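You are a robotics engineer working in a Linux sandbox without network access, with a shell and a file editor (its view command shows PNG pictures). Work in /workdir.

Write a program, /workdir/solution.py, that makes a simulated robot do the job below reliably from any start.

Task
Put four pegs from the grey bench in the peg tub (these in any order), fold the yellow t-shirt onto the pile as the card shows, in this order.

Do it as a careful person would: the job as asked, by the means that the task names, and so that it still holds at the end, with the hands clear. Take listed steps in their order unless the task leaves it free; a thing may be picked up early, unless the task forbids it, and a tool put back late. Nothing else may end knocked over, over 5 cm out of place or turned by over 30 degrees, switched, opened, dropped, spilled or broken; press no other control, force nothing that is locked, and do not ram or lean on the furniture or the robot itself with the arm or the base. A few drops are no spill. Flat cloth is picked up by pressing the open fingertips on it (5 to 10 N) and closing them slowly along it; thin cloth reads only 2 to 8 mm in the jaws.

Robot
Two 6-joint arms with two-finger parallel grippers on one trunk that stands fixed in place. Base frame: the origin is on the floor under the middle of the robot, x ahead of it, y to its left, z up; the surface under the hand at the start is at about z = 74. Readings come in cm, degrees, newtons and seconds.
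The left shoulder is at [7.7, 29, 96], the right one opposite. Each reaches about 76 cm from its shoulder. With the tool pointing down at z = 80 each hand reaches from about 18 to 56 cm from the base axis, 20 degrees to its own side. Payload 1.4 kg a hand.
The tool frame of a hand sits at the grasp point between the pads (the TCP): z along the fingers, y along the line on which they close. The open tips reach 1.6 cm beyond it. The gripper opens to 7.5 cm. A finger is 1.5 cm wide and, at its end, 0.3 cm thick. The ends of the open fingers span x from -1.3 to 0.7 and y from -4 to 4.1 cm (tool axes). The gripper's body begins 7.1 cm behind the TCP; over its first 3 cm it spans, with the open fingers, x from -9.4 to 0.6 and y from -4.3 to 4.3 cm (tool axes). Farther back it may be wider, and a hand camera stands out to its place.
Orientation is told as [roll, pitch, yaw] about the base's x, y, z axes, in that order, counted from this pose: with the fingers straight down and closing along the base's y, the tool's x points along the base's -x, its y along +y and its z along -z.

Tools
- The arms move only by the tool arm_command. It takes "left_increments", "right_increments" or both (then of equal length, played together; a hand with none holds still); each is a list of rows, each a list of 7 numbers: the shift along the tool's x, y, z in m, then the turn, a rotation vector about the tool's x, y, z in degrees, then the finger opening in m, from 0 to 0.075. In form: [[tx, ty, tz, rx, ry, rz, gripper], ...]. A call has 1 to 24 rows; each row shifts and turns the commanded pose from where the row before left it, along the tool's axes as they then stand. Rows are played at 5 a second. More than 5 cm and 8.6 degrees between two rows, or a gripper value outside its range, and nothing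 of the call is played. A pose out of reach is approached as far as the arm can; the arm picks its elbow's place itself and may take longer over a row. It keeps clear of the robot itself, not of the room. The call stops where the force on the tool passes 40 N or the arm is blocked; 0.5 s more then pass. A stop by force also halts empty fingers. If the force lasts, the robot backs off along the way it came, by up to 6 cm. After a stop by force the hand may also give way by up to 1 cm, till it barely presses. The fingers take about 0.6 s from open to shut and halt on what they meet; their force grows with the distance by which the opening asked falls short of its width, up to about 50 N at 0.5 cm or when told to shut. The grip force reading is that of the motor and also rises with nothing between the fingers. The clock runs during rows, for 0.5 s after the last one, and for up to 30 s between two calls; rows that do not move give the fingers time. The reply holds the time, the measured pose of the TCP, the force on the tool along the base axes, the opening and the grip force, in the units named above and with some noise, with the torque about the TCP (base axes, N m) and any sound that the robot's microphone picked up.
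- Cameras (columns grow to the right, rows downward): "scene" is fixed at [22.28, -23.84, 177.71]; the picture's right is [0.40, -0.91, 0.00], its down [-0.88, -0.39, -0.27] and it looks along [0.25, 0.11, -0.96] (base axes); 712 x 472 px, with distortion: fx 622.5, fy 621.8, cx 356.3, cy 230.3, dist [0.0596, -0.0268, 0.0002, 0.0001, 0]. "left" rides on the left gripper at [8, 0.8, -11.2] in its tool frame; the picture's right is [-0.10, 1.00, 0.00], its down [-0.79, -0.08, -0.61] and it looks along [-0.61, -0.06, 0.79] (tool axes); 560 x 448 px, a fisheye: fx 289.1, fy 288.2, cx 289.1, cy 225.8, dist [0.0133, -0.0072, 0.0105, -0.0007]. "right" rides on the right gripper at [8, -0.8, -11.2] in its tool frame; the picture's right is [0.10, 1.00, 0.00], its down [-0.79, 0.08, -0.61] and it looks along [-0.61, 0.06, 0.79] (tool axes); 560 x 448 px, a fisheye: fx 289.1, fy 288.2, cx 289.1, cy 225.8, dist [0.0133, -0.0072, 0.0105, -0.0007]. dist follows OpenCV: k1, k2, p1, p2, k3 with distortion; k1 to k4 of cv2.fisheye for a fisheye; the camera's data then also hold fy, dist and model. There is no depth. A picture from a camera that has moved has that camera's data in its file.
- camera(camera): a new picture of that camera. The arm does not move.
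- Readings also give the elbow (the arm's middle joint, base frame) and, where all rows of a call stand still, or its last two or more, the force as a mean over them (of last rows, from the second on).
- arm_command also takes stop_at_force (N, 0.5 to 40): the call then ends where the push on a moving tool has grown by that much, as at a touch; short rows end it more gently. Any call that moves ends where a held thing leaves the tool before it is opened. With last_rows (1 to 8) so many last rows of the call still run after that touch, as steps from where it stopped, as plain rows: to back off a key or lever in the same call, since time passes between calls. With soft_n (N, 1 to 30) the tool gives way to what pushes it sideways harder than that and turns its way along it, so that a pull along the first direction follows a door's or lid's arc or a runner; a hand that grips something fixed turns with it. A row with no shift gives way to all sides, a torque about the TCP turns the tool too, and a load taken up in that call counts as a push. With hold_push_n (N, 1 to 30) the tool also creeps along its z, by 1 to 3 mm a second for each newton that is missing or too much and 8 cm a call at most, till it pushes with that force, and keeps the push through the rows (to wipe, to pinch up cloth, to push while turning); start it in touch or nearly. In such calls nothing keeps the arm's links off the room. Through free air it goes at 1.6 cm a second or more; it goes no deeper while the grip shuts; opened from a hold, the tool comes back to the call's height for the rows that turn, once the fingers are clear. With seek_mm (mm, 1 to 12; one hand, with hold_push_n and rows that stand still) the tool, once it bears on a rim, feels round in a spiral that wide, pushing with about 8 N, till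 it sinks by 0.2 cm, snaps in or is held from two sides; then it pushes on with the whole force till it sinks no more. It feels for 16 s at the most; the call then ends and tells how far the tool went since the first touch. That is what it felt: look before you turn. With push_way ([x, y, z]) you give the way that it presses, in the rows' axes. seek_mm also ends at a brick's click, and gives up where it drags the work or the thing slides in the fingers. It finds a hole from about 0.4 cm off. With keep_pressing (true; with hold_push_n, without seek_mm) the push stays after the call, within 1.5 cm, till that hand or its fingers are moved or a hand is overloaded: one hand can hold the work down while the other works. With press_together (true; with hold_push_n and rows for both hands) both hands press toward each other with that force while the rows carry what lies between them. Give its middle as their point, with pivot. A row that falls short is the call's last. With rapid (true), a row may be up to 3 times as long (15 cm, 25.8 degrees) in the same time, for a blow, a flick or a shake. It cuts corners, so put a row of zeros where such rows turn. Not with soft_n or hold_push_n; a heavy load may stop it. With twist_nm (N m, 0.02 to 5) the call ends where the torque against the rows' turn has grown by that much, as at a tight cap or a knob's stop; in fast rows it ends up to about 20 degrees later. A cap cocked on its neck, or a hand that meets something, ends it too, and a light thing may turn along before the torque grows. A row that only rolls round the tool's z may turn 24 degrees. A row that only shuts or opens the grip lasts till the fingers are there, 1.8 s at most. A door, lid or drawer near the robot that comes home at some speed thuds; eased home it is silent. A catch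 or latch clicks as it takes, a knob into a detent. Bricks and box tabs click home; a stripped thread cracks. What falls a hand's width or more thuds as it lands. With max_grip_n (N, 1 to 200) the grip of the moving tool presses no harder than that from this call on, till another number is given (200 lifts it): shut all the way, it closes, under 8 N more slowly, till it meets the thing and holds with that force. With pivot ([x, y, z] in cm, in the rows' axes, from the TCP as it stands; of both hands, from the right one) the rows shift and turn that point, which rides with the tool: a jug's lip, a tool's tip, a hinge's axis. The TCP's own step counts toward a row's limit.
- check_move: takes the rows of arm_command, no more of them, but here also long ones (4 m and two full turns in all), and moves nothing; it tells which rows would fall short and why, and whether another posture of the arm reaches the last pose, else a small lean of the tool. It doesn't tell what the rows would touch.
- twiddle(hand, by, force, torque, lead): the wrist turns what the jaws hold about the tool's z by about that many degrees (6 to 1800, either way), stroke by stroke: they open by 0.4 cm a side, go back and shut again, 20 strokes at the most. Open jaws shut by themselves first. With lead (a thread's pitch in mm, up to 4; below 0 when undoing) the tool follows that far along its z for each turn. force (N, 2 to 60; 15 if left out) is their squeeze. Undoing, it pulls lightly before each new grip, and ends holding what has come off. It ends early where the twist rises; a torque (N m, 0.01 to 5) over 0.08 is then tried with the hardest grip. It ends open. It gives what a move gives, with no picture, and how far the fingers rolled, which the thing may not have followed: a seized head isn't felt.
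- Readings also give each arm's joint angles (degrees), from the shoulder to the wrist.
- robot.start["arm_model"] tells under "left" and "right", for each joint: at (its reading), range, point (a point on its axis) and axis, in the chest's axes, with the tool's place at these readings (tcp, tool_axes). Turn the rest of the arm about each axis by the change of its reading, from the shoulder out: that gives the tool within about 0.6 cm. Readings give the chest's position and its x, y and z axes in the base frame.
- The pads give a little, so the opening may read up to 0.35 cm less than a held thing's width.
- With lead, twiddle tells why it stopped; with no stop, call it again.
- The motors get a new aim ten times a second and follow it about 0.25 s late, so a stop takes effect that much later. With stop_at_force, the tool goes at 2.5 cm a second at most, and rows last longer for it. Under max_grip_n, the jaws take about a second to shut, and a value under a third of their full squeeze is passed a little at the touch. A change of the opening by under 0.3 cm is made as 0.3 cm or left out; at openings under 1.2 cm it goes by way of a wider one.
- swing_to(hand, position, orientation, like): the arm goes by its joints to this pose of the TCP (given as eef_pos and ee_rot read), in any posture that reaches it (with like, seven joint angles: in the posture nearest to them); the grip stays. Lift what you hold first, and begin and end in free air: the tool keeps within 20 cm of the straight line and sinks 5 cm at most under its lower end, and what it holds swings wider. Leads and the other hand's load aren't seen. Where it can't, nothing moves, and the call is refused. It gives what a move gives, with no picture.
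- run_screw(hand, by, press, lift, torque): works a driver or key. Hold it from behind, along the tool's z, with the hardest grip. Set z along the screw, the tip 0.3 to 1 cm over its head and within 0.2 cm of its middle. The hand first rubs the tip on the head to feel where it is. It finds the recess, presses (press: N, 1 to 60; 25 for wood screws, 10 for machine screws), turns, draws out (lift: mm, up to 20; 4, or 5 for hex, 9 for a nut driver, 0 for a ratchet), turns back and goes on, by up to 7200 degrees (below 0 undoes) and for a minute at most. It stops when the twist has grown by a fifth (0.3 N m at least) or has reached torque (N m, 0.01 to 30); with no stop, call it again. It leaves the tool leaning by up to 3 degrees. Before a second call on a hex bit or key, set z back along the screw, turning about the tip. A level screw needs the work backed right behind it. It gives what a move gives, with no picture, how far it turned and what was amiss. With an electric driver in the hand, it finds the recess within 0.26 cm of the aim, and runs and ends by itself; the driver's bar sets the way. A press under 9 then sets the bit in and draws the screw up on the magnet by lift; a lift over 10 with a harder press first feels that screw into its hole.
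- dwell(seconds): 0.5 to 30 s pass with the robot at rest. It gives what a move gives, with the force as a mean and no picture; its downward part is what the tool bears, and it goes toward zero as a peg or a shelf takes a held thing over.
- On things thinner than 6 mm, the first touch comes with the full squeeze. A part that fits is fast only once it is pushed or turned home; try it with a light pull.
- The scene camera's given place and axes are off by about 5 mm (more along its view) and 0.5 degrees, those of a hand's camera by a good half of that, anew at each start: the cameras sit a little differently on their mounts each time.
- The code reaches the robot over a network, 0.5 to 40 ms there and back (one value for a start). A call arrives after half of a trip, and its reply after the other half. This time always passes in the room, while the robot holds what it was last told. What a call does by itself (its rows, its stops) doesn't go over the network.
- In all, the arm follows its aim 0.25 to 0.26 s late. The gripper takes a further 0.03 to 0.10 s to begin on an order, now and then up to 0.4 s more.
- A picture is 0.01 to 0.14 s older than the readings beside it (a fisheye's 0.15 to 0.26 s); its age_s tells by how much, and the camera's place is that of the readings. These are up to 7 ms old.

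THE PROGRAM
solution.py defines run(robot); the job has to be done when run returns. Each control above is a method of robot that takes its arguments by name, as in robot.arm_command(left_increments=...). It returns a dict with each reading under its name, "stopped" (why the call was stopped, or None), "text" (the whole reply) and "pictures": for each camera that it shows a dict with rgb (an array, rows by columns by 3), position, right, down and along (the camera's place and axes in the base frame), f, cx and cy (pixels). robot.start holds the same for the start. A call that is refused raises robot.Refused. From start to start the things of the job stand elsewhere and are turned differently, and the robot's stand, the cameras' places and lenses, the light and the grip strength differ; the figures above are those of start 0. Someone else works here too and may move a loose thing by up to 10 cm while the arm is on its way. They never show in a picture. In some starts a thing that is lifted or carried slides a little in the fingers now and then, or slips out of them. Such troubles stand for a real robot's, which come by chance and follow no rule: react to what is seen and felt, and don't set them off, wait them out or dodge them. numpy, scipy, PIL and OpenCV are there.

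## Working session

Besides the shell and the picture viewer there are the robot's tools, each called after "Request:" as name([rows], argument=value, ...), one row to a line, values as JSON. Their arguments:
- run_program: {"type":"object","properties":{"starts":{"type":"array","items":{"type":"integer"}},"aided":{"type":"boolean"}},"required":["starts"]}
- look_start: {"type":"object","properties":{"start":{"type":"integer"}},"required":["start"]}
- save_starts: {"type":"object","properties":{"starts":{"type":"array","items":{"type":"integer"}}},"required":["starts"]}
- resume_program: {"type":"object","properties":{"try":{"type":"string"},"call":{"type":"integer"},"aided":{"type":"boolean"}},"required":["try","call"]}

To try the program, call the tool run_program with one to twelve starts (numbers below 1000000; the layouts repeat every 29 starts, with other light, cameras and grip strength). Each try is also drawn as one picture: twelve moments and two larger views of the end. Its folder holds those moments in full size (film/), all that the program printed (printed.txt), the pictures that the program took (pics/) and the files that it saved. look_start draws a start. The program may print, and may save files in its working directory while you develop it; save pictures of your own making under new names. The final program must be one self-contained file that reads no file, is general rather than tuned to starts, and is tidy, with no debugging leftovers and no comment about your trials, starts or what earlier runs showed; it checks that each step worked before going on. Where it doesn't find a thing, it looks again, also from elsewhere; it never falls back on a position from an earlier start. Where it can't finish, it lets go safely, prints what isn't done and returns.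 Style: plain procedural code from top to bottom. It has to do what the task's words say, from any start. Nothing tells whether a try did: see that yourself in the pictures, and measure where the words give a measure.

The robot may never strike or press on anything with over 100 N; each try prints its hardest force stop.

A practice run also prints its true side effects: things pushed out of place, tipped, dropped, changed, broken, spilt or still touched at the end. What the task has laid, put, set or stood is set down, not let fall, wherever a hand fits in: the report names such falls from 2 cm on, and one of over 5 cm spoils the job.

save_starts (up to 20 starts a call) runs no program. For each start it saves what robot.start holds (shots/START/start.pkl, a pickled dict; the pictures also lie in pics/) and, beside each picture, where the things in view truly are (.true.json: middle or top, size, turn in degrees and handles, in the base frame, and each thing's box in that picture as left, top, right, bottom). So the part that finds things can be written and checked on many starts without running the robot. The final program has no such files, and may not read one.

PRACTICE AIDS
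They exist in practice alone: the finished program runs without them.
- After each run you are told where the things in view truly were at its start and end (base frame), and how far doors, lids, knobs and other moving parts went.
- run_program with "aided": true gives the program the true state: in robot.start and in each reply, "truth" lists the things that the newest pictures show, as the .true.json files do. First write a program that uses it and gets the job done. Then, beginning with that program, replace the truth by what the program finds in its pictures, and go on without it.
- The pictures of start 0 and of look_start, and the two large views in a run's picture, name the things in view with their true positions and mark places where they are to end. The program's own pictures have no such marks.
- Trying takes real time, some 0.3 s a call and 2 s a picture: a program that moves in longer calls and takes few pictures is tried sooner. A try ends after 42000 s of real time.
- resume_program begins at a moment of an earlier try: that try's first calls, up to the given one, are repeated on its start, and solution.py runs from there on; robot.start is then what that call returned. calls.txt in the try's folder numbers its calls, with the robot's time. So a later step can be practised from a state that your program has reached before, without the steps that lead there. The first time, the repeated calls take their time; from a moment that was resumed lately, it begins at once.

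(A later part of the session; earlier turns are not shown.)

```bash
cd /workdir; cat src/e_cloth.py
```

```text
# ---------------------------------------------------------------- handling cloth

def see_shirt(z=BENCH + 0.4):
    """Look till the whole shirt has been seen; keep its top view and give its colours."""
    views, targets = [], [GRID[state["shirt"]].mean(0)]
    ground = (depth(state["bench"]) > -1.5) | (depth(closed(state["bench"], 15)) > 0) & (state["card"] < 5)
    for attempt in range(5):
        stands = ((110, 0, 0), (102, 0, 0), (102, 50, 0), (102, -50, 0))
        views += itertools.islice(views_of(nearest_hand(targets[-1]), targets[-1], stands), 1)
        found = []
        if views:
            colours, quality = mosaic(views, z)
            found = patches(closed(coloured(colours, "yellow") & ground & (quality > 0), 0.4), 60)
        if not found:
            views += sweep("left", (5, -40)) + sweep("right", (-50, -5, 40))
            continue
        unseen = [GRID[patch].mean(0) for patch in patches(rim_of(found[0], 0, 1.5) & ground & (quality < 0.22), 0.5)]
        unseen = [place for place in unseen if norm(place - targets).min() > 4]
        if not unseen:
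            break
        targets.append(unseen[0])
    if not found:
        raise Trouble("the shirt is not on the bench")
    printed = (depth(found[0]) > -4) & ground & (colours[..., 2] - colours[..., 0] > 0.3) & (state["obstacles"] > 2)
    state["shirt"] = opened(ndimage.binary_fill_holes(found[0] | closed(printed | found[0], 0.6)), 0.4)
    state["shirt"] = patches(state["shirt"], 0)[0]
    keep(colours)  #dev
    return colours


def corners_of(mask):
    """The convex corners of a mask: their places, the headings that lead into them, and their angles."""
    edge = ndimage.gaussian_filter1d(outline(mask), 1.5, axis=0, mode="wrap")
    before, after = (np.roll(edge, shift, 0) - edge for shift in (10, -10))
    angle = abs(wrap(heading(before) - heading(after)))
    angle[~mask[cell(edge + (before + after) / 2)]] = 180
    sharp = (angle == ndimage.minimum_filter1d(angle, 25, mode="wrap")) & (angle < 140)
    return edge[sharp], heading(before + after)[sharp], angle[sharp]


def pinch_options(hand, spot, yaw, fussy, period):
    """Costs and postures (over and on the cloth) of the pinches with level fingertips at a spot, the cheapest first.

    They close across about this yaw; with a period of 360 it also matters which finger is on which side.
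    """
    turn, lean = choices(np.arange(-180, 180, 10), np.arange(-45, 53, 3))
    axes = tool(yaw + turn, lean)
    tcp = at(spot - 1.6 * axes[:, :2, 2], BENCH + tip_drop(axes, PINCH))
    ways = np.stack([solve(hand, tcp + height * UP, axes) for height in (3.5, -PRESS)], 1)
    cost = 0.05 * abs(ways[:, 1, 5]) + 0.5 * abs(lean) + 0.5 * np.clip(35 - ways[:, 0, 2], 0, None)
    cost += fussy * abs(wrap(turn, period))
    able = np.flatnonzero((headroom(hand, ways).min(1) > -0.5) & (fussy * abs(wrap(turn, period)) < 46))
    order = able[np.argsort(cost[able])]
    return cost[order], ways[order]


def level_yaw(hand, joints):
    return heading(pose_of(hand, joints)[1][:, 1]) - 90


def plan_pinches(spots, yaws, fussy=0.3, period=180):
    """Postures of the best pinches for these hands at their spots; None if there are none."""
    options = {hand: pinch_options(hand, spots[hand], yaws[hand], fussy, period) for hand in spots}
    if not all(len(costs) for costs, _ in options.values()):
        return None
    if len(spots) == 1:
        return {hand: ways[0] for hand, (_, ways) in options.items()}
    costs = options["left"][0][:, None] + options["right"][0]
    order = np.argsort(costs, None)[:12000]
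    for some in np.array_split(order, len(order) // 600 + 1):
        ways = {hand: options[hand][1][k] for hand, k in zip(HANDS, np.unravel_index(some, costs.shape))}
        apart = gap(ways).min(1) > 3
        if apart.any():
            return {hand: ways[hand][apart.argmax()] for hand in HANDS}


def shifted(hand, joints, shift):
    """These postures with the TCP shifted, where the arm can do that."""
    tcp, axes = pose_of(hand, joints)
    moved = tilted(hand, tcp + shift, axes)
    return np.where(np.isnan(moved), joints, moved)


def seen_shift(hand, spot, z):
    """How far this hand sees the shirt's outline round a spot off from where the top view has it."""
    colours, quality = top_view(snapshot(hand), z)
    near = (norm(GRID - spot) < 9) & (depth(quality > 0.1) > 0.5)
    edge = GRID[near & (abs(depth(closed(coloured(colours, "yellow"), 0.4))) < 0.2)]
    shifts = np.stack(choices(*[np.arange(-2, 2.1, CELL)] * 2), 1)
    misfit = abs(depth(state["shirt"])[cell(edge - shifts[:, None])]).clip(0, 1.5).sum(1)
    return shifts[(misfit / max(len(edge), 30) + 0.08 * norm(shifts)).argmin()]


def approach(plans, opening, z=BENCH + 0.5):
    """Bring the hands over their pinches and let each check its place by its own camera; give the shifts found."""
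    high = {hand: shifted(hand, plans[hand][0], 6 * UP) for hand in plans}
    if len(plans) == 2 and gap(high) < 2.5:
        high = {hand: plans[hand][0] for hand in plans}
    travel(high, opening=0)
    shifts = {hand: at(seen_shift(hand, pose_of(hand, plans[hand][1])[0][:2], z), 0) for hand in plans}
    log("shifts", *shifts.values())  #dev
    for hand in plans:
        plans[hand] = shifted(hand, plans[hand], shifts[hand])
    move({hand: [plans[hand][0]] for hand in plans}, opening=opening, rest=1)
    return shifts


def press(goals, deep=PRESS):
    """Go down to these postures, and trim them till the fingertips bear on the cloth as hard as they should."""
    move({hand: [goals[hand]] for hand in goals}, step=2, rest=1)
    for _ in range(3):
        off = {hand: lag(hand)[2] - deep for hand in goals}
        log("press", *[lag(hand) for hand in goals])  #dev
        if max(map(abs, off.values())) < 0.35:
            return
        move({hand: [shifted(hand, aim_joints(hand), UP * np.clip(off[hand], -0.7, 0.7))] for hand in goals}, rest=1)


def pinch(plans, opening=PINCH):
    """Press the open fingertips on the cloth and close them, harder and again where they come up empty."""
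    empty = list(plans)
    for attempt in range(3):
        press({hand: plans[hand][1] for hand in empty}, PRESS + 0.3 * attempt)
        grip(empty, 0)
        log("shut", *[round(width(hand), 2) for hand in plans])  #dev
        empty = [hand for hand in plans if not holds(hand)]
        if not empty:
            return
        move({hand: [plans[hand][0]] for hand in empty}, opening=opening + 0.7 * (attempt + 1))
    raise Trouble("the cloth could not be pinched")


def release(hands, opening=PINCH):
    grip(hands, opening, rest=1)
    rise(hands, 6)


def yaw_of(hand):
    """The yaw of a hand, as postures takes it."""
    joints = aim_joints(hand)
    tcp, axes = pose_of(hand, joints)
    facing = bearing(hand, tcp)
    tilt = np.degrees(np.arctan2(axes[:2, 2] @ unit(facing), -axes[2, 2]))
    return heading(axes[:, 1] @ tool(facing, tilt) @ DOWN) + facing - 90


def carry(paths, yaws, step=4.6, rest=0):
    """Take the hands along these lists of points, in step, turning them evenly to these yaws."""
    ways = {}
    for hand, path in paths.items():
        facing = bearing(hand, path)
        first = wrap(yaw_of(hand) - bearing(hand, aim_point(hand)))
        rolls = np.linspace(first, np.clip(wrap(yaws[hand] - facing[-1]), -105, 105), len(path) + 1)[1:]
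        ways[hand] = postures(hand, path, facing + rolls)
        for share, margin in ((1, -0.7), (0.5, -0.7), (0, -0.7), (0, -2)):
            others = postures(hand, path, facing + rolls * share, margin)
            ways[hand] = np.where(np.isnan(ways[hand]), others, ways[hand])
    both = {hand: ways.get(hand, aim_joints(hand)) for hand in HANDS}
    if gap(both).min() < -1:
        log("carry", gap(both), *[np.c_[paths[h], ways[h]] for h in paths])  #dev
        raise Trouble("the hands cannot take the cloth that way")
    move(ways, step=step, rest=rest)
    if not all(map(holds, paths)):
        raise Trouble("the cloth slipped")


def strain(hand, points):
    """How hard it is for a hand to work at these places on the bench: zero where it is easy."""
    far = norm(points - BASE[hand][:2])
    near_robot = np.clip(25 - points[..., 0], 0, None) * (abs(points[..., 1]) < 60)
    return 0.1 * np.clip(far - 56, 0, None) ** 2 + 3 * np.clip(far - 67, 0, None) + 0.3 * near_robot ** 2


def short_of(room, margin):
    return np.clip(margin - room, 0, None)


def sampled(headings, count=6000):
    """Places on the bench, spread evenly, each with one of these headings."""
    draw = np.random.default_rng(0)
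    places = GRID[(state["free_of_tub"] > 1) & (norm(GRID) < 85)]
    return places[draw.integers(len(places), size=count)], draw.choice(headings, count)


def lay_path(end, trail, run, height):
    """Points from this high and this far toward the trailing heading down to the end of a lay."""
    shares = np.linspace(1, 0, 7)
    return at(end[..., None, :] + (run * unit(trail))[..., None, :] * shares[:, None], BENCH + 2.3 + height * shares)


def best_lay(paths, cost):
    """Of the lays with these paths for the hands, the index of the cheapest that the arms can follow."""
    order = np.argsort(cost)
    for some in np.array_split(order[:1200], 8):
        ways = {hand: postures(hand, paths[hand][some], bearing(hand, paths[hand][some])) for hand in paths}
        able = np.all([~np.isnan(way).any((1, 2)) for way in ways.values()], 0)
        if len(ways) == 2:
            able &= gap(ways).min(1) > 2
        if able.any():
            return some[able.argmax()]
    raise Trouble("there is no room to lay the shirt out")


def hold_points(middles, trail, span):
    """Where the left and the right hand are, this far apart across the trailing heading, round these middles."""
    across = at(unit(90 + wrap(trail, 180)), 0)[..., None, :] * span / 2
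    return {"left": middles + across, "right": middles - across}


def lift_to(points, yaws):
    """Lift the cloth, upward first and then over, till the hands are at these points."""
    shares = np.linspace(0, 1, 7)[1:, None] ** vec(1.6, 1.6, 0.9)
    carry({hand: aim_point(hand) + (points[hand] - aim_point(hand)) * shares for hand in points}, yaws)


def stretch():
    """Draw the hands apart till the cloth between them is taut; give the span that it has."""
    for _ in range(16):
        across = aim_point("left") - aim_point("right")
        way = across / norm(across)
        held_back = (lag("right") - lag("left")) @ way
        log("span", norm(across), held_back)  #dev
        if held_back > 1.7 or norm(across) > 56:
            break
        carry({hand: (aim_point(hand) + way * side)[None] for hand, side in zip(HANDS, (1.5, -1.5))},
              {hand: yaw_of(hand) for hand in HANDS}, rest=1)
    return norm(across) - held_back - 0.5


def plan_strip(hand, trails):
    """A path for one hand that lays what hangs from it as a strip toward one of these headings, both ends in reach."""
    end, trail = sampled(trails)
    strip = placed(np.stack(choices(np.linspace(0, 48, 7), (-5, 5)), 1), end, trail)
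    tips = end, end + 46 * unit(trail)
    room = state["free"][cell(strip)]
    cost = short_of(room, 5).sum(1) - 0.05 * np.minimum(room.min(1), 12) + 0.03 * abs(wrap(trail - 90, 180))
    cost += np.min([strain("left", left) + strain("right", right) for left, right in (tips, tips[::-1])], 0)
    paths = lay_path(end, trail, 52, 53)
    best = best_lay({hand: paths}, cost)
    log("strip", hand, end[best], trail[best], cost[best])  #dev
    return paths[best]


def lay_strip(hand, path):
    lift_to({hand: path[0]}, {hand: bearing(hand, path[0])})
    carry({hand: path[1:]}, {hand: bearing(hand, path[-1])})
    release([hand])
    state.update(shirt=norm(GRID - path[4, :2]) < 5, held=path[-1:, :2])


def let_go():
    """Free the hands: lay down what hangs from them, open them and lift them clear."""
    for _ in range(4):
        hanging = [hand for hand in HANDS if holds(hand) and aim_point(hand)[2] > BENCH + 4][-1:]
        try:
            for hand in HANDS:
                if hand not in hanging and (holds(hand) or aim_point(hand)[2] < BENCH + 8):
                    release([hand], max(width(hand), 2.5))
            for hand in hanging:
                park(OTHER[hand])
                lay_strip(hand, plan_strip(hand, ALL_ROUND))
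            return
        except Trouble as trouble:
            log("trouble letting go", trouble)  #dev
            continue


# ---------------------------------------------------------------- spreading the shirt

def plan_spread():
    """Where to spread the shirt for folding: the middle of its hem and the heading of its collar."""
    hem, collar = sampled(np.arange(150, 231, 2.5), 60000)

    def points(*marks):
        return placed(vec(*marks, *(vec(*marks) * (1, -1))), hem, collar)

    body, sleeves, neck = points((0, 0), (0, 15.5), (14, 15.5)), points((26, 18), (33, 19)), points((LENGTH, 6))
    cost = 3 * short_of(state["free_of_tub"][cell(np.concatenate([body, sleeves], 1))], 2).sum(1)
    cost += 0.4 * short_of(state["free_of_tub"][cell(neck)], 2).sum(1) + 0.25 * abs(collar - 180)
    cost += short_of(state["free_of_tub"][cell(placed(vec((-3, -27), (10, -28)), hem, collar))].max(1), TUB_RADIUS + 2)
    cost += 0.5 * short_of(state["obstacles"][cell(points((26, 22), (34, 24)))], 4).sum(1)
    cost += 2 * short_of(sleeves[:, 1::2, 0], 22).sum(1) + 0.3 * short_of(neck[..., 0], 21).sum(1)
    for hand, corner in zip(HANDS[::-1], np.swapaxes(points((1.4, 6)), 0, 1)):
        far = norm(corner - BASE[hand][:2])
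        cost += 0.015 * short_of(-far, -56) ** 2 + 3 * short_of(-far, -66)
    best = cost.argmin()
    log("spread at", hem[best], collar[best], cost[best])  #dev
    return hem[best], collar[best]


def work_area(hem, collar):
    """The cells that a shirt spread here covers, and those between it and the pile."""
    shirt = placed(vec((0, -16), (0, 16), (26, -18), (34, -25), (LENGTH, -20), (LENGTH, 30)), hem, collar)
    return covered(np.vstack([shirt, placed(vec((14, 0), (-14, 0)), state["pile"][:2], state["pile"][2])]))


def brink_from(place, way):
    """How far the bench goes on from this place toward this heading."""
    return np.argmin(depth(state["bench"])[cell(place + np.arange(0, 70, 0.5)[:, None] * unit(way))] > 0) / 2


def plan_hem_lay():
    """Middles between the hands that lay the hanging shirt in its place, over the bench's edge if there is room."""
    hem, collar = state["spread"]
    brink = brink_from(hem, collar)
    if (hem + brink * unit(collar))[0] > PLATE[0] + 7:
        along, height = vec((brink + 4, 49), (brink + 4, 33), (brink + 3, 17), (brink - 3, 12), (brink * 0.65, 8),
                            (brink * 0.35, 5), (1.5, 2.3)).T
    else:
        run = min((hem[0] - PLATE[0] - 2) / -unit(collar)[0], LENGTH + 5)
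        along, height = np.vstack([(run, 49), np.linspace((run, min(run + 1, 44)), (1.5, 2.3), 7)]).T
    return at(hem + along[:, None] * unit(collar), BENCH + height), collar


def plan_lay(span):
    """Middles between the hands that lay out what hangs between them, all of it within reach; and where it trails."""
    end, trail = sampled(np.r_[-60:61:5.0, 120:241:5.0])
    sheet = np.stack(choices(np.linspace(0, 35, 5), np.linspace(-1, 1, 5)), 1)
    sheet[:, 1] *= np.interp(sheet[:, 0], (0, 35), (span / 2 + 2, 17))
    sheet = placed(sheet, end, trail)
    cost = short_of(state["free"][cell(sheet)], 3.5).sum(1) + 0.02 * abs(wrap(trail, 180))
    for middles, width_there in ((end, span), (end + 33 * unit(trail), 24)):
        for hand, points in hold_points(at(middles, 0)[:, None], trail, width_there).items():
            cost += strain(hand, points[:, 0, :2])
    middles = lay_path(end, trail, 38, 39)
    best = best_lay(hold_points(middles, trail, span), cost)
    log("lay two", span, end[best], trail[best], cost[best])  #dev
    return middles[best], trail[best]


def smooth_out(yaw):
    """Set both pinches down and open them outward, so that the fingertips draw the pleats flat."""
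    spots = {hand: aim_point(hand)[:2] + 1.6 * pose_of(hand, aim_joints(hand))[1][:2, 2] for hand in HANDS}
    landings = plan_pinches(spots, dict.fromkeys(HANDS, yaw), fussy=2, period=360)
    if landings:
        move({hand: [shifted(hand, landings[hand][1], 0.2 * UP)] for hand in HANDS}, step=2, rest=1)
        apart = at(2.2 * unit(heading(spots["left"] - spots["right"])), 0)
        move({hand: [shifted(hand, aim_joints(hand), side * apart)] for hand, side in zip(HANDS, (1, -1))},
             step=0.8, opening=PINCH, rest=1)


def lay_by_two(plans, likely_hem):
    """Hang the shirt from two pinches, draw it taut and lay it out: in its place for folding if they hold the hem."""
    span = norm(pose_of("left", plans["left"][1])[0] - pose_of("right", plans["right"][1])[0])
    middles, trail = plan_hem_lay() if likely_hem else plan_lay(max(span, 40))
    approach(plans, PINCH)
    pinch(plans)
    hang = hold_points(middles, trail, max(span - 4, 20))
    lift_to({hand: hang[hand][0] for hand in HANDS}, dict.fromkeys(HANDS, wrap(trail, 180)))
    span = stretch()
    by_hem = abs(span - HEM_SPAN) < 3.7
    log("taut", span, by_hem)  #dev
    middles, trail = plan_hem_lay() if by_hem else plan_lay(span)
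    paths, yaws = hold_points(middles, trail, span), dict.fromkeys(HANDS, wrap(trail, 180))
    lift_to({hand: paths[hand][0] for hand in HANDS}, yaws)
    carry({hand: paths[hand][1:] for hand in HANDS}, yaws, step=3.2 if by_hem else 4.6)
    if by_hem:
        smooth_out(wrap(trail, 180))
    release(HANDS)
    state["shirt"] = norm(GRID - middles[-1, :2] - 18 * unit(trail)) < 5
    state["held"] = np.array([paths[hand][-1, :2] for hand in HANDS])
    return by_hem


def lay_by_one(places, inward, trails):
    """Lay the shirt as a strip from the first of these corners that can be pinched, if possible by a single layer."""
    tried = 0
    for place, way, trail in zip(places, inward, trails):
        spot = place + 2.3 * unit(way)
        options = {hand: pinch_options(hand, spot, way, 0.2, 180) for hand in HANDS}
        hand = min(HANDS, key=lambda hand: options[hand][0].min(initial=np.inf))
        if not len(options[hand][0]):
            continue
        plans, path = {hand: options[hand][1][0]}, plan_strip(hand, trail)
        park(OTHER[hand])
        approach(plans, PINCH)
        pinch(plans)
        tried += 1
        if width(hand) < 0.6 or tried == min(len(places), 2):
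            lay_strip(hand, path)
            return
        release([hand])
    raise Trouble("no corner of the shirt could be pinched")


def find_hem():
    """The two corners of the hem and the heading from it toward the collar, if the hem lies open."""
    places, _, _ = corners_of(state["shirt"])
    inside = depth(state["shirt"])
    best = 0, None
    for first, second in itertools.permutations(places, 2):
        span, middle, collar = norm(second - first), (first + second) / 2, heading(second - first) + 90
        if BREADTH - 6 < span < BREADTH + 3:
            edge = np.stack(choices(0, np.linspace(-0.5, 0.5, 13) * span), 1)
            sides = [np.stack(choices(np.arange(2, 15, 2), side * span / 2), 1) for side in (-1, 1)]
            edge, *sides = (abs(inside[cell(placed(line, middle, collar))]) for line in (edge, *sides))
            filled = inside[cell(middle + 9 * unit(collar))] > 6
            score = 4 - edge.max() - min(side.mean() for side in sides) - 0.4 * max(side.mean() for side in sides)
            if filled and score > best[0]:
                best = score, (np.array([first, second]), collar)
    log("hem", best[0])  #dev
    return best[1]


def shows_print(colours, hem, collar):
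    """Whether the print shows on the chest of a shirt with the middle of its hem here."""
    along, across = ((GRID - hem) @ unit(collar + turn) for turn in (0, 90))
    chest = (along > 15) & (along < 26) & (abs(across) < 8) & (depth(state["shirt"]) > 1.5)
    return (chest & (colours[..., 2] > colours[..., 0])).sum() * CELL ** 2 > 5


def lies_flat(hem, collar):
    """Whether the shirt covers its whole shape, as far as that is on the bench, with both sleeves out."""
    shape = np.vstack([np.stack(choices(np.arange(2, 35, 2), np.arange(-14, 15, 2)), 1),
                       [[32, 16.3], [32, -16.3], [38.5, 0], [39, 6], [39, -6]]])
    where = cell(placed(shape, hem, collar))
    along, across = ((GRID[state["shirt"]] - hem) @ unit(collar + turn) for turn in (0, 90))
    stray = (along < -3) | (along < 20) & (abs(across) > 17.5) | (along > LENGTH + 3)
    log("flat", shape[~state["shirt"][where] & state["bench"][where]][:6], stray.sum())  #dev
    return (state["shirt"][where] | ~state["bench"][where]).all() and stray.sum() * CELL ** 2 < 2


def plan_hem_pinches(corners, collar, face_up):
    """Pinches at the hem's corners from which it is laid face down: None if the hands would have to cross."""
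    spots = corners + 1.9 * unit(heading(corners[::-1] - corners)) + unit(collar)
    spots = spots if face_up else spots[::-1]
    yaw = heading(spots[0] - spots[1]) - 90
    if abs(wrap(yaw)) < 115:
        return plan_pinches(dict(zip(HANDS, spots)), dict.fromkeys(HANDS, yaw), fussy=1, period=360)


def next_pair():
    """Pinches at the two corners that should open the shirt further, and whether they may be those of the hem."""
    places, inward, _ = corners_of(state["shirt"])
    held, pairs = state["held"], []
    last_span = norm(held[-1] - held[0])
    trailing = abs((places - held[0]) @ unit(heading(held[-1] - held[0]) + 90))
    for new, old in itertools.permutations(range(len(places)), 2):
        span, off = norm(places[new] - places[old]), norm(held - places[old]).min()
        if len(held) == 1 and span > 40:
            pairs.append((span, new, old, False))
        elif last_span > 37 and min(trailing[[new, old]]) > 22 and 23 < span < 34:
            pairs.append((100 + trailing[[new, old]].sum(), new, old, True))
        elif len(held) == 2 and trailing[new] > 12 and off < 8 and span > 20:
            pairs.append((trailing[new] - 0.3 * off + span * (-0.3 if 29 < last_span < 37 else 0.3), new, old, False))
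    for _, new, old, likely_hem in sorted(pairs, reverse=True)[:6]:
        order = sorted((new, old), key=lambda k: -places[k, 1])
        plans = plan_pinches(dict(zip(HANDS, places[order] + 2.3 * unit(inward[order]))), dict(zip(HANDS, inward[order])))
        if plans:
            log("pair", places[order], likely_hem)  #dev
            return plans, likely_hem


def lay_by_a_corner(attempt):
    """Lay the shirt from the corner that trailed last time, or else from a sharp and near one."""
    places, inward, angles = corners_of(state["shirt"])
    cost = angles + norm(places) + 5 * np.minimum(strain("left", places), strain("right", places))
    if len(state["held"]):
        cost -= 5 * norm(places[:, None] - state["held"]).min(1)
    elif attempt:
        cost += 40 * np.random.default_rng(attempt).random(len(cost))
    order = np.argsort(cost)
    lay_by_one(places[order], inward[order], itertools.repeat(ALL_ROUND))


def spread_shirt():
    """Open the shirt, corner by corner, till it lies flat and face down; give the middle of its hem and its heading."""
    state["held"] = np.zeros((0, 2))
    by_hem, hem_lays, walks = False, 0, 0
    for attempt in range(30):
        colours = see_shirt()
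        if by_hem:
            hem, collar = middle_line(*state["spread"], {1: BREADTH / 2, -1: BREADTH / 2})
            if lies_flat(hem, collar) and not shows_print(colours, hem, collar):
                return hem, collar
        hem_lays, by_hem = hem_lays + 1 if by_hem else 0, False
        try:
            found, pair = find_hem(), None
            if found:
                corners, collar = found
                face_up = shows_print(colours, corners.mean(0), collar)
                plans = plan_hem_pinches(corners, collar, face_up)
                if not plans and not face_up and len(state["held"]) == 2 and abs(wrap(collar)) < 90:
                    plans = plan_hem_pinches(corners, collar, True)
                log("face up", face_up, collar, bool(plans))  #dev
                if plans and hem_lays < 3:
                    by_hem, walks = lay_by_two(plans, True), 0
                    continue
                if face_up or hem_lays:
                    trails = [way * (1 if face_up else -1) + np.arange(-30, 31, 5.0) for way in (-90, 90)]
                    lay_by_one(corners, (collar - 45, collar + 45), trails)
                    walks = 0
                    continue
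            if len(state["held"]) and walks < 5:
                pair = next_pair()
            if pair:
                by_hem, walks = lay_by_two(*pair), walks + 1
            else:
                lay_by_a_corner(attempt)
                walks = 0
        except Trouble as trouble:
            log("trouble", trouble)  #dev
            state["held"] = np.zeros((0, 2))
            let_go()
    raise Trouble("the shirt could not be spread")
```

```bash
cd /workdir; cat src/f_fold.py src/g_pile.py
```

```text
# ---------------------------------------------------------------- folding

def edges(hem, collar, stations):
    """How far the shirt reaches to either side of its middle line, at these distances from its hem."""
    across = np.arange(-30, 30, CELL)
    inside = state["shirt"][cell(placed(np.stack(choices(stations, across), 1), hem, collar))].reshape(len(across), -1)
    return np.stack([across[inside.argmax(0)], across[::-1][inside[::-1].argmax(0)]]) * inside.any(0)


def ends(hem, collar, places):
    """Where the shirt begins and ends along its length, at these distances from its middle line."""
    return 20 - edges(hem + 20 * unit(collar), collar + 90, places)[::-1]


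def reach_of(hem, collar, side, stations):
    return side * edges(hem, collar, stations)[int(side > 0)]


def middle_line(hem, collar, halves):
    """The middle of the hem and the heading of the collar, measured from the sides that are {side: this far out}."""
    stations = np.arange(8, 24.0 if min(halves.values()) > 12 else 34.0)
    for _ in range(2):
        middles = np.mean([side * (reach_of(hem, collar, side, stations) - half) for side, half in halves.items()], 0)
        slope, offset = np.polyfit(stations, middles, 1)
        hem, collar = hem + offset * unit(collar + 90), collar + np.degrees(np.arctan(slope))
    return hem + np.median(ends(hem, collar, np.arange(-5, 6.0))[0]) * unit(collar), collar


def arc(shift, height, landing):
    """Distances and heights along an arc that ends this far above the bench."""
    shares = np.linspace(0, 1, 13)[1:]
    return shift * (1 - np.cos(np.pi * shares)) / 2, height * np.sin(np.pi * shares) ** 1.3 + landing * shares


def plan_flap(hand, spot, way, shift, tilt):
    """Cost, pinch and postures that take an edge at a spot over in an arc, the tool tilting back toward the fold."""
    costs, plans = (values[:150] for values in pinch_options(hand, spot, way + 90, 1, 180))
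    along, height = arc(shift, 0.36 * shift, 0.5)
    tilts = turned(at(unit(way + 90), 0) * np.linspace(0, tilt, len(along) + 1)[1:, None])
    axes = tilts @ pose_of(hand, plans[:, 1])[1][:, None]
    tips = spot + along[:, None] * unit(way)
    ways = tilted(hand, at(tips - 1.6 * axes[..., :2, 2], BENCH + height + tip_drop(axes, 0.3)), axes)
    forced = np.degrees(np.arccos((pose_of(hand, ways)[1][..., 2] * axes[..., 2]).sum(-1).clip(-1, 1))).max(1)
    costs = np.where(headroom(hand, ways).min(1) > -0.5, costs + forced, np.inf)
    best = np.argsort(costs)[:1]
    return costs[best].min(initial=np.inf), plans[best], ways[best]


def fold_edge(hem, collar, side, station, line, tilt):
    """Take the shirt's side, at this distance from the hem, over a fold this far from the middle line."""
    stations = station + vec(0, 1, 2)
    for _ in range(3):
        outer = reach_of(hem, collar, side, stations).mean()
        if outer < line + 3.5:
            return
        spot = placed(vec((station, side * (outer - 1.1))), hem, collar)[0]
        shift = 2 * (max(outer, BREADTH / 2) - line) - 4.6
        options = {(hand, less): plan_flap(hand, spot, collar - 90 * side, shift, tilt - less)
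                   for hand in HANDS for less in {0, tilt / 2, tilt}}
        hand, less = min(options, key=lambda option: options[option][0] + option[1])
        cost, plans, ways = options[hand, less]
        log("flap", hand, side, station, outer, line, shift, tilt - less, cost)  #dev
        if np.isinf(cost):
            raise Trouble("a fold is out of reach")
        plans = {hand: plans[0]}
        park(OTHER[hand])
        found = approach(plans, PINCH)[hand]
        pinch(plans)
        move({hand: shifted(hand, ways[0], found)}, step=3, rest=1)
        back = -pose_of(hand, aim_joints(hand))[1][:, 2]
        move({hand: [shifted(hand, aim_joints(hand), UP * (tilt - less) / 60)]}, opening=2.5, rest=1)
        move({hand: [shifted(hand, aim_joints(hand), 4 * back)]}, step=2)
        rise([hand], 5)
        see_shirt()
        log("edges", edges(hem, collar, np.arange(2, 40, 6.0)))  #dev
    raise Trouble("a side would not stay folded")


def fold_sides(hem, collar):
    """Fold each side in, first at the hem and then by the sleeve; give the strip's middle line."""
    half, tight = STRIP / 2, 1.1
    fold_edge(hem, collar, 1, 2.5, half - 0.3, 0)
    hem, collar = middle_line(hem, collar, {-1: BREADTH / 2})
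    fold_edge(hem, collar, 1, 32, half - tight, 45)
    hem, collar = middle_line(hem, collar, {-1: BREADTH / 2})
    fold_edge(hem, collar, -1, 2.5, half - 0.3, 0)
    first = np.median(reach_of(hem, collar, 1, np.arange(18, 30.0)))
    log("first", first)  #dev
    fold_edge(hem, collar, -1, 32, np.clip(STRIP - first, half - 1.5, half + 1.5) - tight, 45)
    return middle_line(hem, collar, {1: half, -1: half})


def fold_hem(hem, collar):
    """Fold the hem up to the collar by its corners, first drawing the shirt back where it lies too near the robot."""
    sides = edges(hem, collar, np.arange(1.5, 4)).mean(1) + (1.4, -1.4)
    spots = placed(np.stack([ends(hem, collar, sides)[0].clip(-1.5, 2) + 1.4, sides], 1), hem, collar)
    too_near = 24.5 - (spots + HEM_SHIFT * unit(collar))[:, 0].min()
    draw = np.clip(max(too_near, LENGTH - 4 - brink_from(hem, collar)), 0, 9)
    along, height = arc(HEM_SHIFT, 16, 1.5)
    height[:6] = np.maximum(height, 2.1 * np.minimum(along, draw))[:6]
    path = at(short_of(draw, along)[:, None] * unit(collar), height)
    plans = plan_pinches(dict(zip(HANDS, spots)), dict(zip(HANDS, (collar + 135, collar - 135))), fussy=1)
    yaws = plans and {hand: level_yaw(hand, plans[hand][1]) + spin for hand, spin in zip(HANDS, (-70, 70))}
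    landings = plans and plan_pinches(dict(zip(HANDS, spots + path[-1, :2])), yaws, 1.5, 360)
    log("hem fold", sides, spots, draw, bool(plans), bool(landings))  #dev
    if not landings:
        raise Trouble("the hem fold is out of reach")
    shares = np.linspace(0, 1, len(path) + 1)[1:, None]
    for splay in (0, 6, 12, 18, 24):
        ways = {}
        for hand, side in zip(HANDS, (-1, 1)):
            both = np.array([plans[hand][1], landings[hand][1]])
            first, last = pose_of(hand, both)[0]
            points = first + path + (last - first - at(path[-1, :2], 0)) * shares + PRESS * UP
            apart = turned(at(-side * unit(collar), 0) * splay * np.sin(np.pi * shares).clip(0, 0.6) / 0.6)
            ways[hand] = tilted(hand, points, apart @ pose_of(hand, between(both, shares[:, 0]))[1])
        if gap(ways).min() > 2.2:
            break
    else:
        raise Trouble("the hem fold is out of reach")
    found = approach(plans, PINCH)
    pinch(plans)
    move({hand: shifted(hand, ways[hand], found[hand]) for hand in HANDS}, step=3, rest=1)
    release(HANDS)
    state["shirt"] = norm(GRID - hem - (32 - draw) * unit(collar)) < 5


def find_fold(place, collar):
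    """The middle of the fold of a shirt that is folded in half about here, the heading from it, and its breadth."""
    across = np.arange(-6, 6.5, 0.5)
    for _ in range(2):
        place = place + np.median(edges(place, collar, np.arange(3, 12.0)).mean(0)) * unit(collar + 90)
        slope, offset = np.polyfit(across, ends(place, collar, across)[0], 1)
        place, collar = place + offset * unit(collar), collar - np.degrees(np.arctan(slope))
    sides = edges(place, collar, np.arange(2, 15.0))
    return place, collar, np.percentile(sides[1] - sides[0], 80)


def fold_shirt():
    """Spread the shirt and fold it to the size of those on the pile, anew if need be; give its fold and heading."""
    for attempt in range(FOLD_TRIES):
        hem, collar = spread_shirt()
        checkpoint("flat")  #dev
        try:
            hem, collar = fold_sides(hem, collar)
            checkpoint("sides")  #dev
            fold_hem(hem, collar)
            see_shirt(BENCH + 1.2)
            fold, collar, breadth = find_fold(hem + ends(hem, collar, np.zeros(1))[0] * unit(collar), collar)
            log("packet", fold, collar, breadth, edges(fold, collar, np.arange(1, 24, 3.0)), ends(fold, collar, np.arange(-8, 9, 4.0)))  #dev
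            checkpoint("hem")  #dev
            if abs(breadth - state["pile"][4]) < 2.2 or attempt == FOLD_TRIES - 1:
                return fold, collar
        except Trouble as trouble:
            log("trouble", trouble)  #dev
            let_go()
    raise Trouble("the shirt could not be folded")


# ---------------------------------------------------------------- the pile

def plan_turn(fold, collar, surface, pile):
    """Postures for both hands: over the shirt's fold, on it, up to a pile's far edge, and down onto that pile."""
    middle, angle, length = pile[:2], pile[2], pile[3]
    inward, height = np.array([[-1.6, 23], [-1.6, 16.5], [4.4, 11.5], [10.4, 7], [16.4, 2.6], [length - 1.6, 1.2]]).T
    lay = at(middle + (length / 2 - inward[:, None]) * unit(angle), state["pile_top"] + height)
    back, height = np.array([[1.1, 4], [1.1, 0.3 - PRESS], [2, 6], [4, 13], [6, 20], [7, lay[0, 2] - surface]]).T
    lift = at(fold + back[:, None] * unit(collar), surface + height)
    path = np.concatenate([lift, np.linspace(lift[-1], lay[0], 5)[1:], lay[1:]])
    ahead = angle + wrap(collar - angle, 180)
    spin, tilt = (np.interp(np.arange(len(path)), (5, 9, 13), values)[:, None]
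                  for values in (vec(0, 1, 1) * (angle - ahead), (0, 25, 45)))
    flip, lean = choices((90, -90), np.arange(0, 46, 4))
    ways, costs = {}, {}
    for hand, side in zip(HANDS, (1, -1)):
        axes = tool(ahead + flip, lean, ahead - 90 * side)[:, None]
        axes = turned(UP * spin) @ turned(at(unit(ahead - 90), 0) * tilt) @ axes
        tips = path[:, :2] + 6.5 * side * unit(ahead + 90 + spin[:, 0])
        tcp = at(tips - 1.6 * axes[..., :2, 2], path[:, 2] + tip_drop(axes, 0))
        ways[hand] = np.concatenate([solve(hand, tcp[:, :2], axes[:, :2]), tilted(hand, tcp[:, 2:], axes[:, 2:])], 1)
        costs[hand] = np.where(headroom(hand, ways[hand]).min(1) > -0.5, lean ** 2, np.inf)
    apart = gap({"left": ways["left"][:, None], "right": ways["right"]}).min(-1)
    cost = np.where(apart > 2.8, costs["left"][:, None] + costs["right"], np.inf)
    if np.isfinite(cost).any():
        best = {hand: ways[hand][k] for hand, k in zip(HANDS, np.unravel_index(cost.argmin(), cost.shape))}
        return [{hand: best[hand][part] for hand in HANDS} for part in (slice(2), slice(2, 10), slice(10, None))]


def easy_angle(place):
    """The heading, near to the one it had, in which the pile is easiest to push home from this place."""
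    home = state["pile_home"]
    return home[2] + np.clip(wrap(heading(home[:2] - place) - home[2], 90), -12, 12)


def can_turn(fold, collar, spare):
    """Whether both hands can lay the shirt on the pile where it stands, and could if it stood this much farther off."""
    more = np.r_[spare * unit(bearing("left", state["pile"])), 0, 0, 0]
    return all(plan_turn(fold, collar, BENCH, pile) for pile in (state["pile"] + more, state["pile"]))


def plan_dock(fold, collar):
    """The nearest place and heading for the pile at which both hands can lay the shirt on it, with some to spare."""
    pile = state["pile"]
    middle, angle = sampled(np.arange(-40, 41, 5.0), 40000)
    rim = np.stack(choices((-0.5, 0, 0.5), (-0.5, 0, 0.5)), 1) * pile[3:]
    shares = np.linspace(0.2, 1, 5)[:, None]
    way = cell(placed(rim, pile[:2] + (middle - pile[:2]) * shares[..., None], pile[2] + (angle - pile[2]) * shares))
    room = -depth(state["shirt"] | (state["card"] > 0) | (norm(GRID - state["tub"]) < TUB_RADIUS))[way].max((0, 2))
    hang = placed(vec((pile[3] / 2 + 2, 6.5), (pile[3] / 2 + 6, 10), (pile[3] / 2 + 6, -10)), middle, angle)
    cost = norm(middle - pile[:2]) + 0.6 * abs(angle - easy_angle(middle)) + 3 * short_of(room, 4) + 99 * (room < 1)
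    cost += 3 * short_of(depth(state["bench"])[way][-1], 3).max(1) + 3 * short_of(middle[:, 0], 44 + 0.15 * abs(angle))
    cost += 0.5 * state["card"][cell(hang)].max(1) + 5 * short_of(-norm(hang[:, 0] - BASE["left"][:2]), -73)
    try:
        for _ in range(50):
            best = cost.argmin()
            state["pile"] = np.r_[middle[best], angle[best], pile[3:]]
            map_things()
            if can_turn(fold, collar, 2):
                log("dock", middle[best], angle[best], cost[best])  #dev
                return middle[best], angle[best]
            cost[(norm(middle - middle[best]) < 3) & (abs(angle - angle[best]) < 12)] = np.inf
    finally:
        state["pile"] = pile
        map_things()
    raise Trouble("there is no place where both hands reach the pile")


def plan_slide_of_pile(hand, spots, yaws, leans, height):
    """Cost and postures that take the open, level fingertips through these spots with the best of these yaws."""
    axes = tool(yaws[..., None], leans[:, None])
    ways = solve(hand, at(spots[:, None] - 1.6 * axes[..., :2, 2], height + tip_drop(axes, WIDE)), axes)
    cost = abs(leans[:, None]) + short_of(ways[..., 2], 35) + 0.05 * abs(ways[..., 5])
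    cost[headroom(hand, ways) < -0.5] = np.inf
    best = cost.min(2).mean(1).argmin()
    return cost[best].min(1).mean(), ways[best, np.arange(len(spots)), cost[best].argmin(1)]


def easiest_slide(*task):
    options = {hand: plan_slide_of_pile(hand, *task) for hand in HANDS}
    hand = min(HANDS, key=lambda hand: options[hand][0])
    return options[hand][0], hand, options[hand][1]


def fetch_pile(fold, collar):
    """Press on the pile and draw it over the bench, till both hands can lay the shirt on it."""
    goal = None
    for _ in range(10):
        middle, angle = state["pile"][:2], state["pile"][2]
        if can_turn(fold, collar, 0.7):
            return
        if goal is None or norm(goal[0] - middle) < 1.5:
            goal = plan_dock(fold, collar)
        shift = (goal[0] - middle) * min(1.1, 14 / norm(goal[0] - middle))
        shares = np.linspace(0, 1, 5)
        yaw, sign = choices(np.arange(-180, 180, 10), (1, -1))
        yaws = yaw[:, None] + np.clip(1.2 * wrap(goal[1] - angle), -20, 20) * shares
        for nearer in (0, 2, 4):
            spots = middle - nearer * unit(bearing(nearest_hand(middle), middle)) + shift * shares[:, None]
            cost, hand, way = easiest_slide(spots, yaws, sign[:, None] * np.arange(0, 54, 3.0), state["pile_top"] - DRAG_PRESS)
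            if np.isfinite(cost):
                break
        else:
            raise Trouble("the pile is out of reach")
        park(OTHER[hand])
        travel({hand: shifted(hand, way[0], 5 * UP)}, opening=WIDE)
        press({hand: way[0]}, DRAG_PRESS)
        move({hand: shifted(hand, way[1:], aim_point(hand) - pose_of(hand, way[0])[0])}, step=2, rest=1)
        log("dragged", hand, middle, shift, lag(hand))  #dev
        rise([hand], 6)
        state["pile"] = seek(nearest_hand(middle + shift), find_pile, middle + shift, "the pile")
        tell("slid")  #dev
        map_things()
    raise Trouble("the pile could not be drawn within reach")


def see_stack():
    """Middle, heading, length and breadth of the shirt that lies on the pile."""
    state["shirt"] = norm(GRID - state["pile"][:2]) < 5
    see_shirt(state["pile_top"] + 1.5)
    middle, angle, *sides = box_of(opened(state["shirt"], 2))
    off = wrap(angle - state["pile"][2], 90)
    tell("stack")  #dev
    return np.r_[middle, state["pile"][2] + off, sides[::-1] if abs(wrap(angle - state["pile"][2], 180)) > 45 else sides]


def put_on_pile(fold, collar):
    """Hang the shirt from the corners of its fold and lay it on the pile, which turns it over; again if it lies off."""
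    surface, target = BENCH, state["pile"].copy()
    for _ in range(3):
        planned = plan_turn(fold, collar, surface, target)
        if not planned:
            break
        plans, over, down = planned
        approach(plans, 4, surface + 1.2)
        pinch(plans, 4)
        move(over, step=3, rest=3)
        move(down, step=2.2, rest=1)
        log("laid", *[lag(h) for h in HANDS], *[width(h) for h in HANDS])  #dev
        grip(HANDS, 2.2, rest=1)
        move({hand: [shifted(hand, aim_joints(hand), at(-4 * unit(target[2]), 2.5))] for hand in HANDS}, step=2)
        rise(HANDS, 6)
        off = see_stack() - state["pile"]
        log("off", off)  #dev
        if norm(off[:2]) < 1.2 and abs(off[2]) < 5:
            return off
        target[:3] -= 0.8 * np.clip(off[:3], (-3, -3, -8), (3, 3, 8))
        surface, collar = state["pile_top"], state["pile"][2] + off[2]
        fold, collar, _ = find_fold(state["pile"][:2] + off[:2] - 11 * unit(collar), collar)
    if surface == BENCH:
        raise Trouble("the folded shirt cannot be brought to the pile")
    return off


def push_pile_home(off):
    """Push the pile by the edge of its lowest shirt back to where it stood; the shirt on it lies this much off."""
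    home = state["pile_home"]
    state["heap"] = 8
    for _ in range(12):
        middle, angle = state["pile"][:2], state["pile"][2]
        shift = home[:2] - middle
        if norm(shift) < 2.5:
            return
        if abs(shift @ unit(angle + 90)) > 4:
            shift -= 1.3 * short_of(-norm(home[:2] - BASE[nearest_hand(home[:2])][:2]), -57) * unit(angle)
        shares = np.linspace(0, 1, 5)
        options = []
        map_things(clothes=0)
        for normal, half in zip(angle + np.arange(0, 360, 90), state["pile"][[3, 4, 3, 4]] / 2):
            slant = np.clip(wrap(heading(shift) - normal), -28, 28)
            far = min(shift @ unit(normal + slant), 14)
            spins = np.clip(wrap(easy_angle(middle) - angle), -1.3 * far, 1.3 * far) * shares
            spots = middle + far * shares[:, None] * unit(normal + slant)
            spots -= half / np.cos(np.radians(slant)) * unit(normal + slant + spins)
            spots, yaws = np.vstack([spots[0] - 4 * unit(normal), spots]), normal + np.r_[0, spins]
            if far > 1.5:
                leans = np.stack([np.linspace(-22, -43, 8), np.linspace(46, 60, 8)])
                cost, hand, way = easiest_slide(spots, np.stack([yaws + 180, yaws]), leans, BENCH + 0.5)
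                options.append((cost / 10 + norm(shift - far * unit(normal + slant)), hand, way, normal + spins[-1],
                                np.r_[far * unit(normal + slant), spins[-1], 0, 0]))
        cost, hand, way, normal, step = min(options, key=lambda option: option[0], default=[np.inf] * 5)
        map_things()
        if np.isinf(cost):
            break
        park(OTHER[hand])
        travel({hand: shifted(hand, way[0], 8 * UP)}, opening=WIDE)
        move({hand: way[:1]}, step=2.5, rest=1)
        move({hand: shifted(hand, way[1:], -UP * min(lag(hand)[2], 0))}, step=2, rest=1)
        log("pushed", hand, way[0], normal, step, lag(hand))  #dev
        move({hand: [shifted(hand, aim_joints(hand), at(-3.5 * unit(normal), 1))]}, step=2)
        rise([hand], 8)
        state["pile"] = state["pile"] + step
        state["pile"][:3] = (see_stack() - off)[:3]
        log("pile now", state["pile"])  #dev
        map_things()
    if norm(state["pile"][:2] - home[:2]) > 4:
        raise Trouble("the pile is not back in its place")


# ---------------------------------------------------------------- the job

def run(robot):
    robot = Counted(robot)  #dev
    wake(robot)
    steps = ["put the pegs in the tub", "fold the shirt", "lay the shirt on the pile", "put the pile and the tub back"]
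    try:
        views = get_to_know()
        state.update(home=state["tub"], pile_home=state["pile"].copy())
        checkpoint("known")  #dev
        stow_pegs(views)
        steps.pop(0)
        state["spread"] = hem, collar = plan_spread()
        clear_tub_from(work_area(hem, collar))
        state["heap"] = 0
        map_things()
        checkpoint("pegs")  #dev
        fold, collar = fold_shirt()
        steps.pop(0)
        fetch_pile(fold, collar)
        checkpoint("docked")  #dev
        off = put_on_pile(fold, collar)
        checkpoint("pile")  #dev
        steps.pop(0)
        push_pile_home(off)
        put_tub_back()
        steps.pop(0)
        for hand in HANDS:
            park(hand)
    except (Trouble, robot.Refused) as trouble:
        log(traceback.format_exc())  #dev
        let_go()
        print(f"Stopped, as {trouble}. Not done: {'; '.join(steps)}.")
    except Exception:  #dev
        log(traceback.format_exc())  #dev
    pickle.dump(state.get("views"), open("views.pkl", "wb"))  #dev
```

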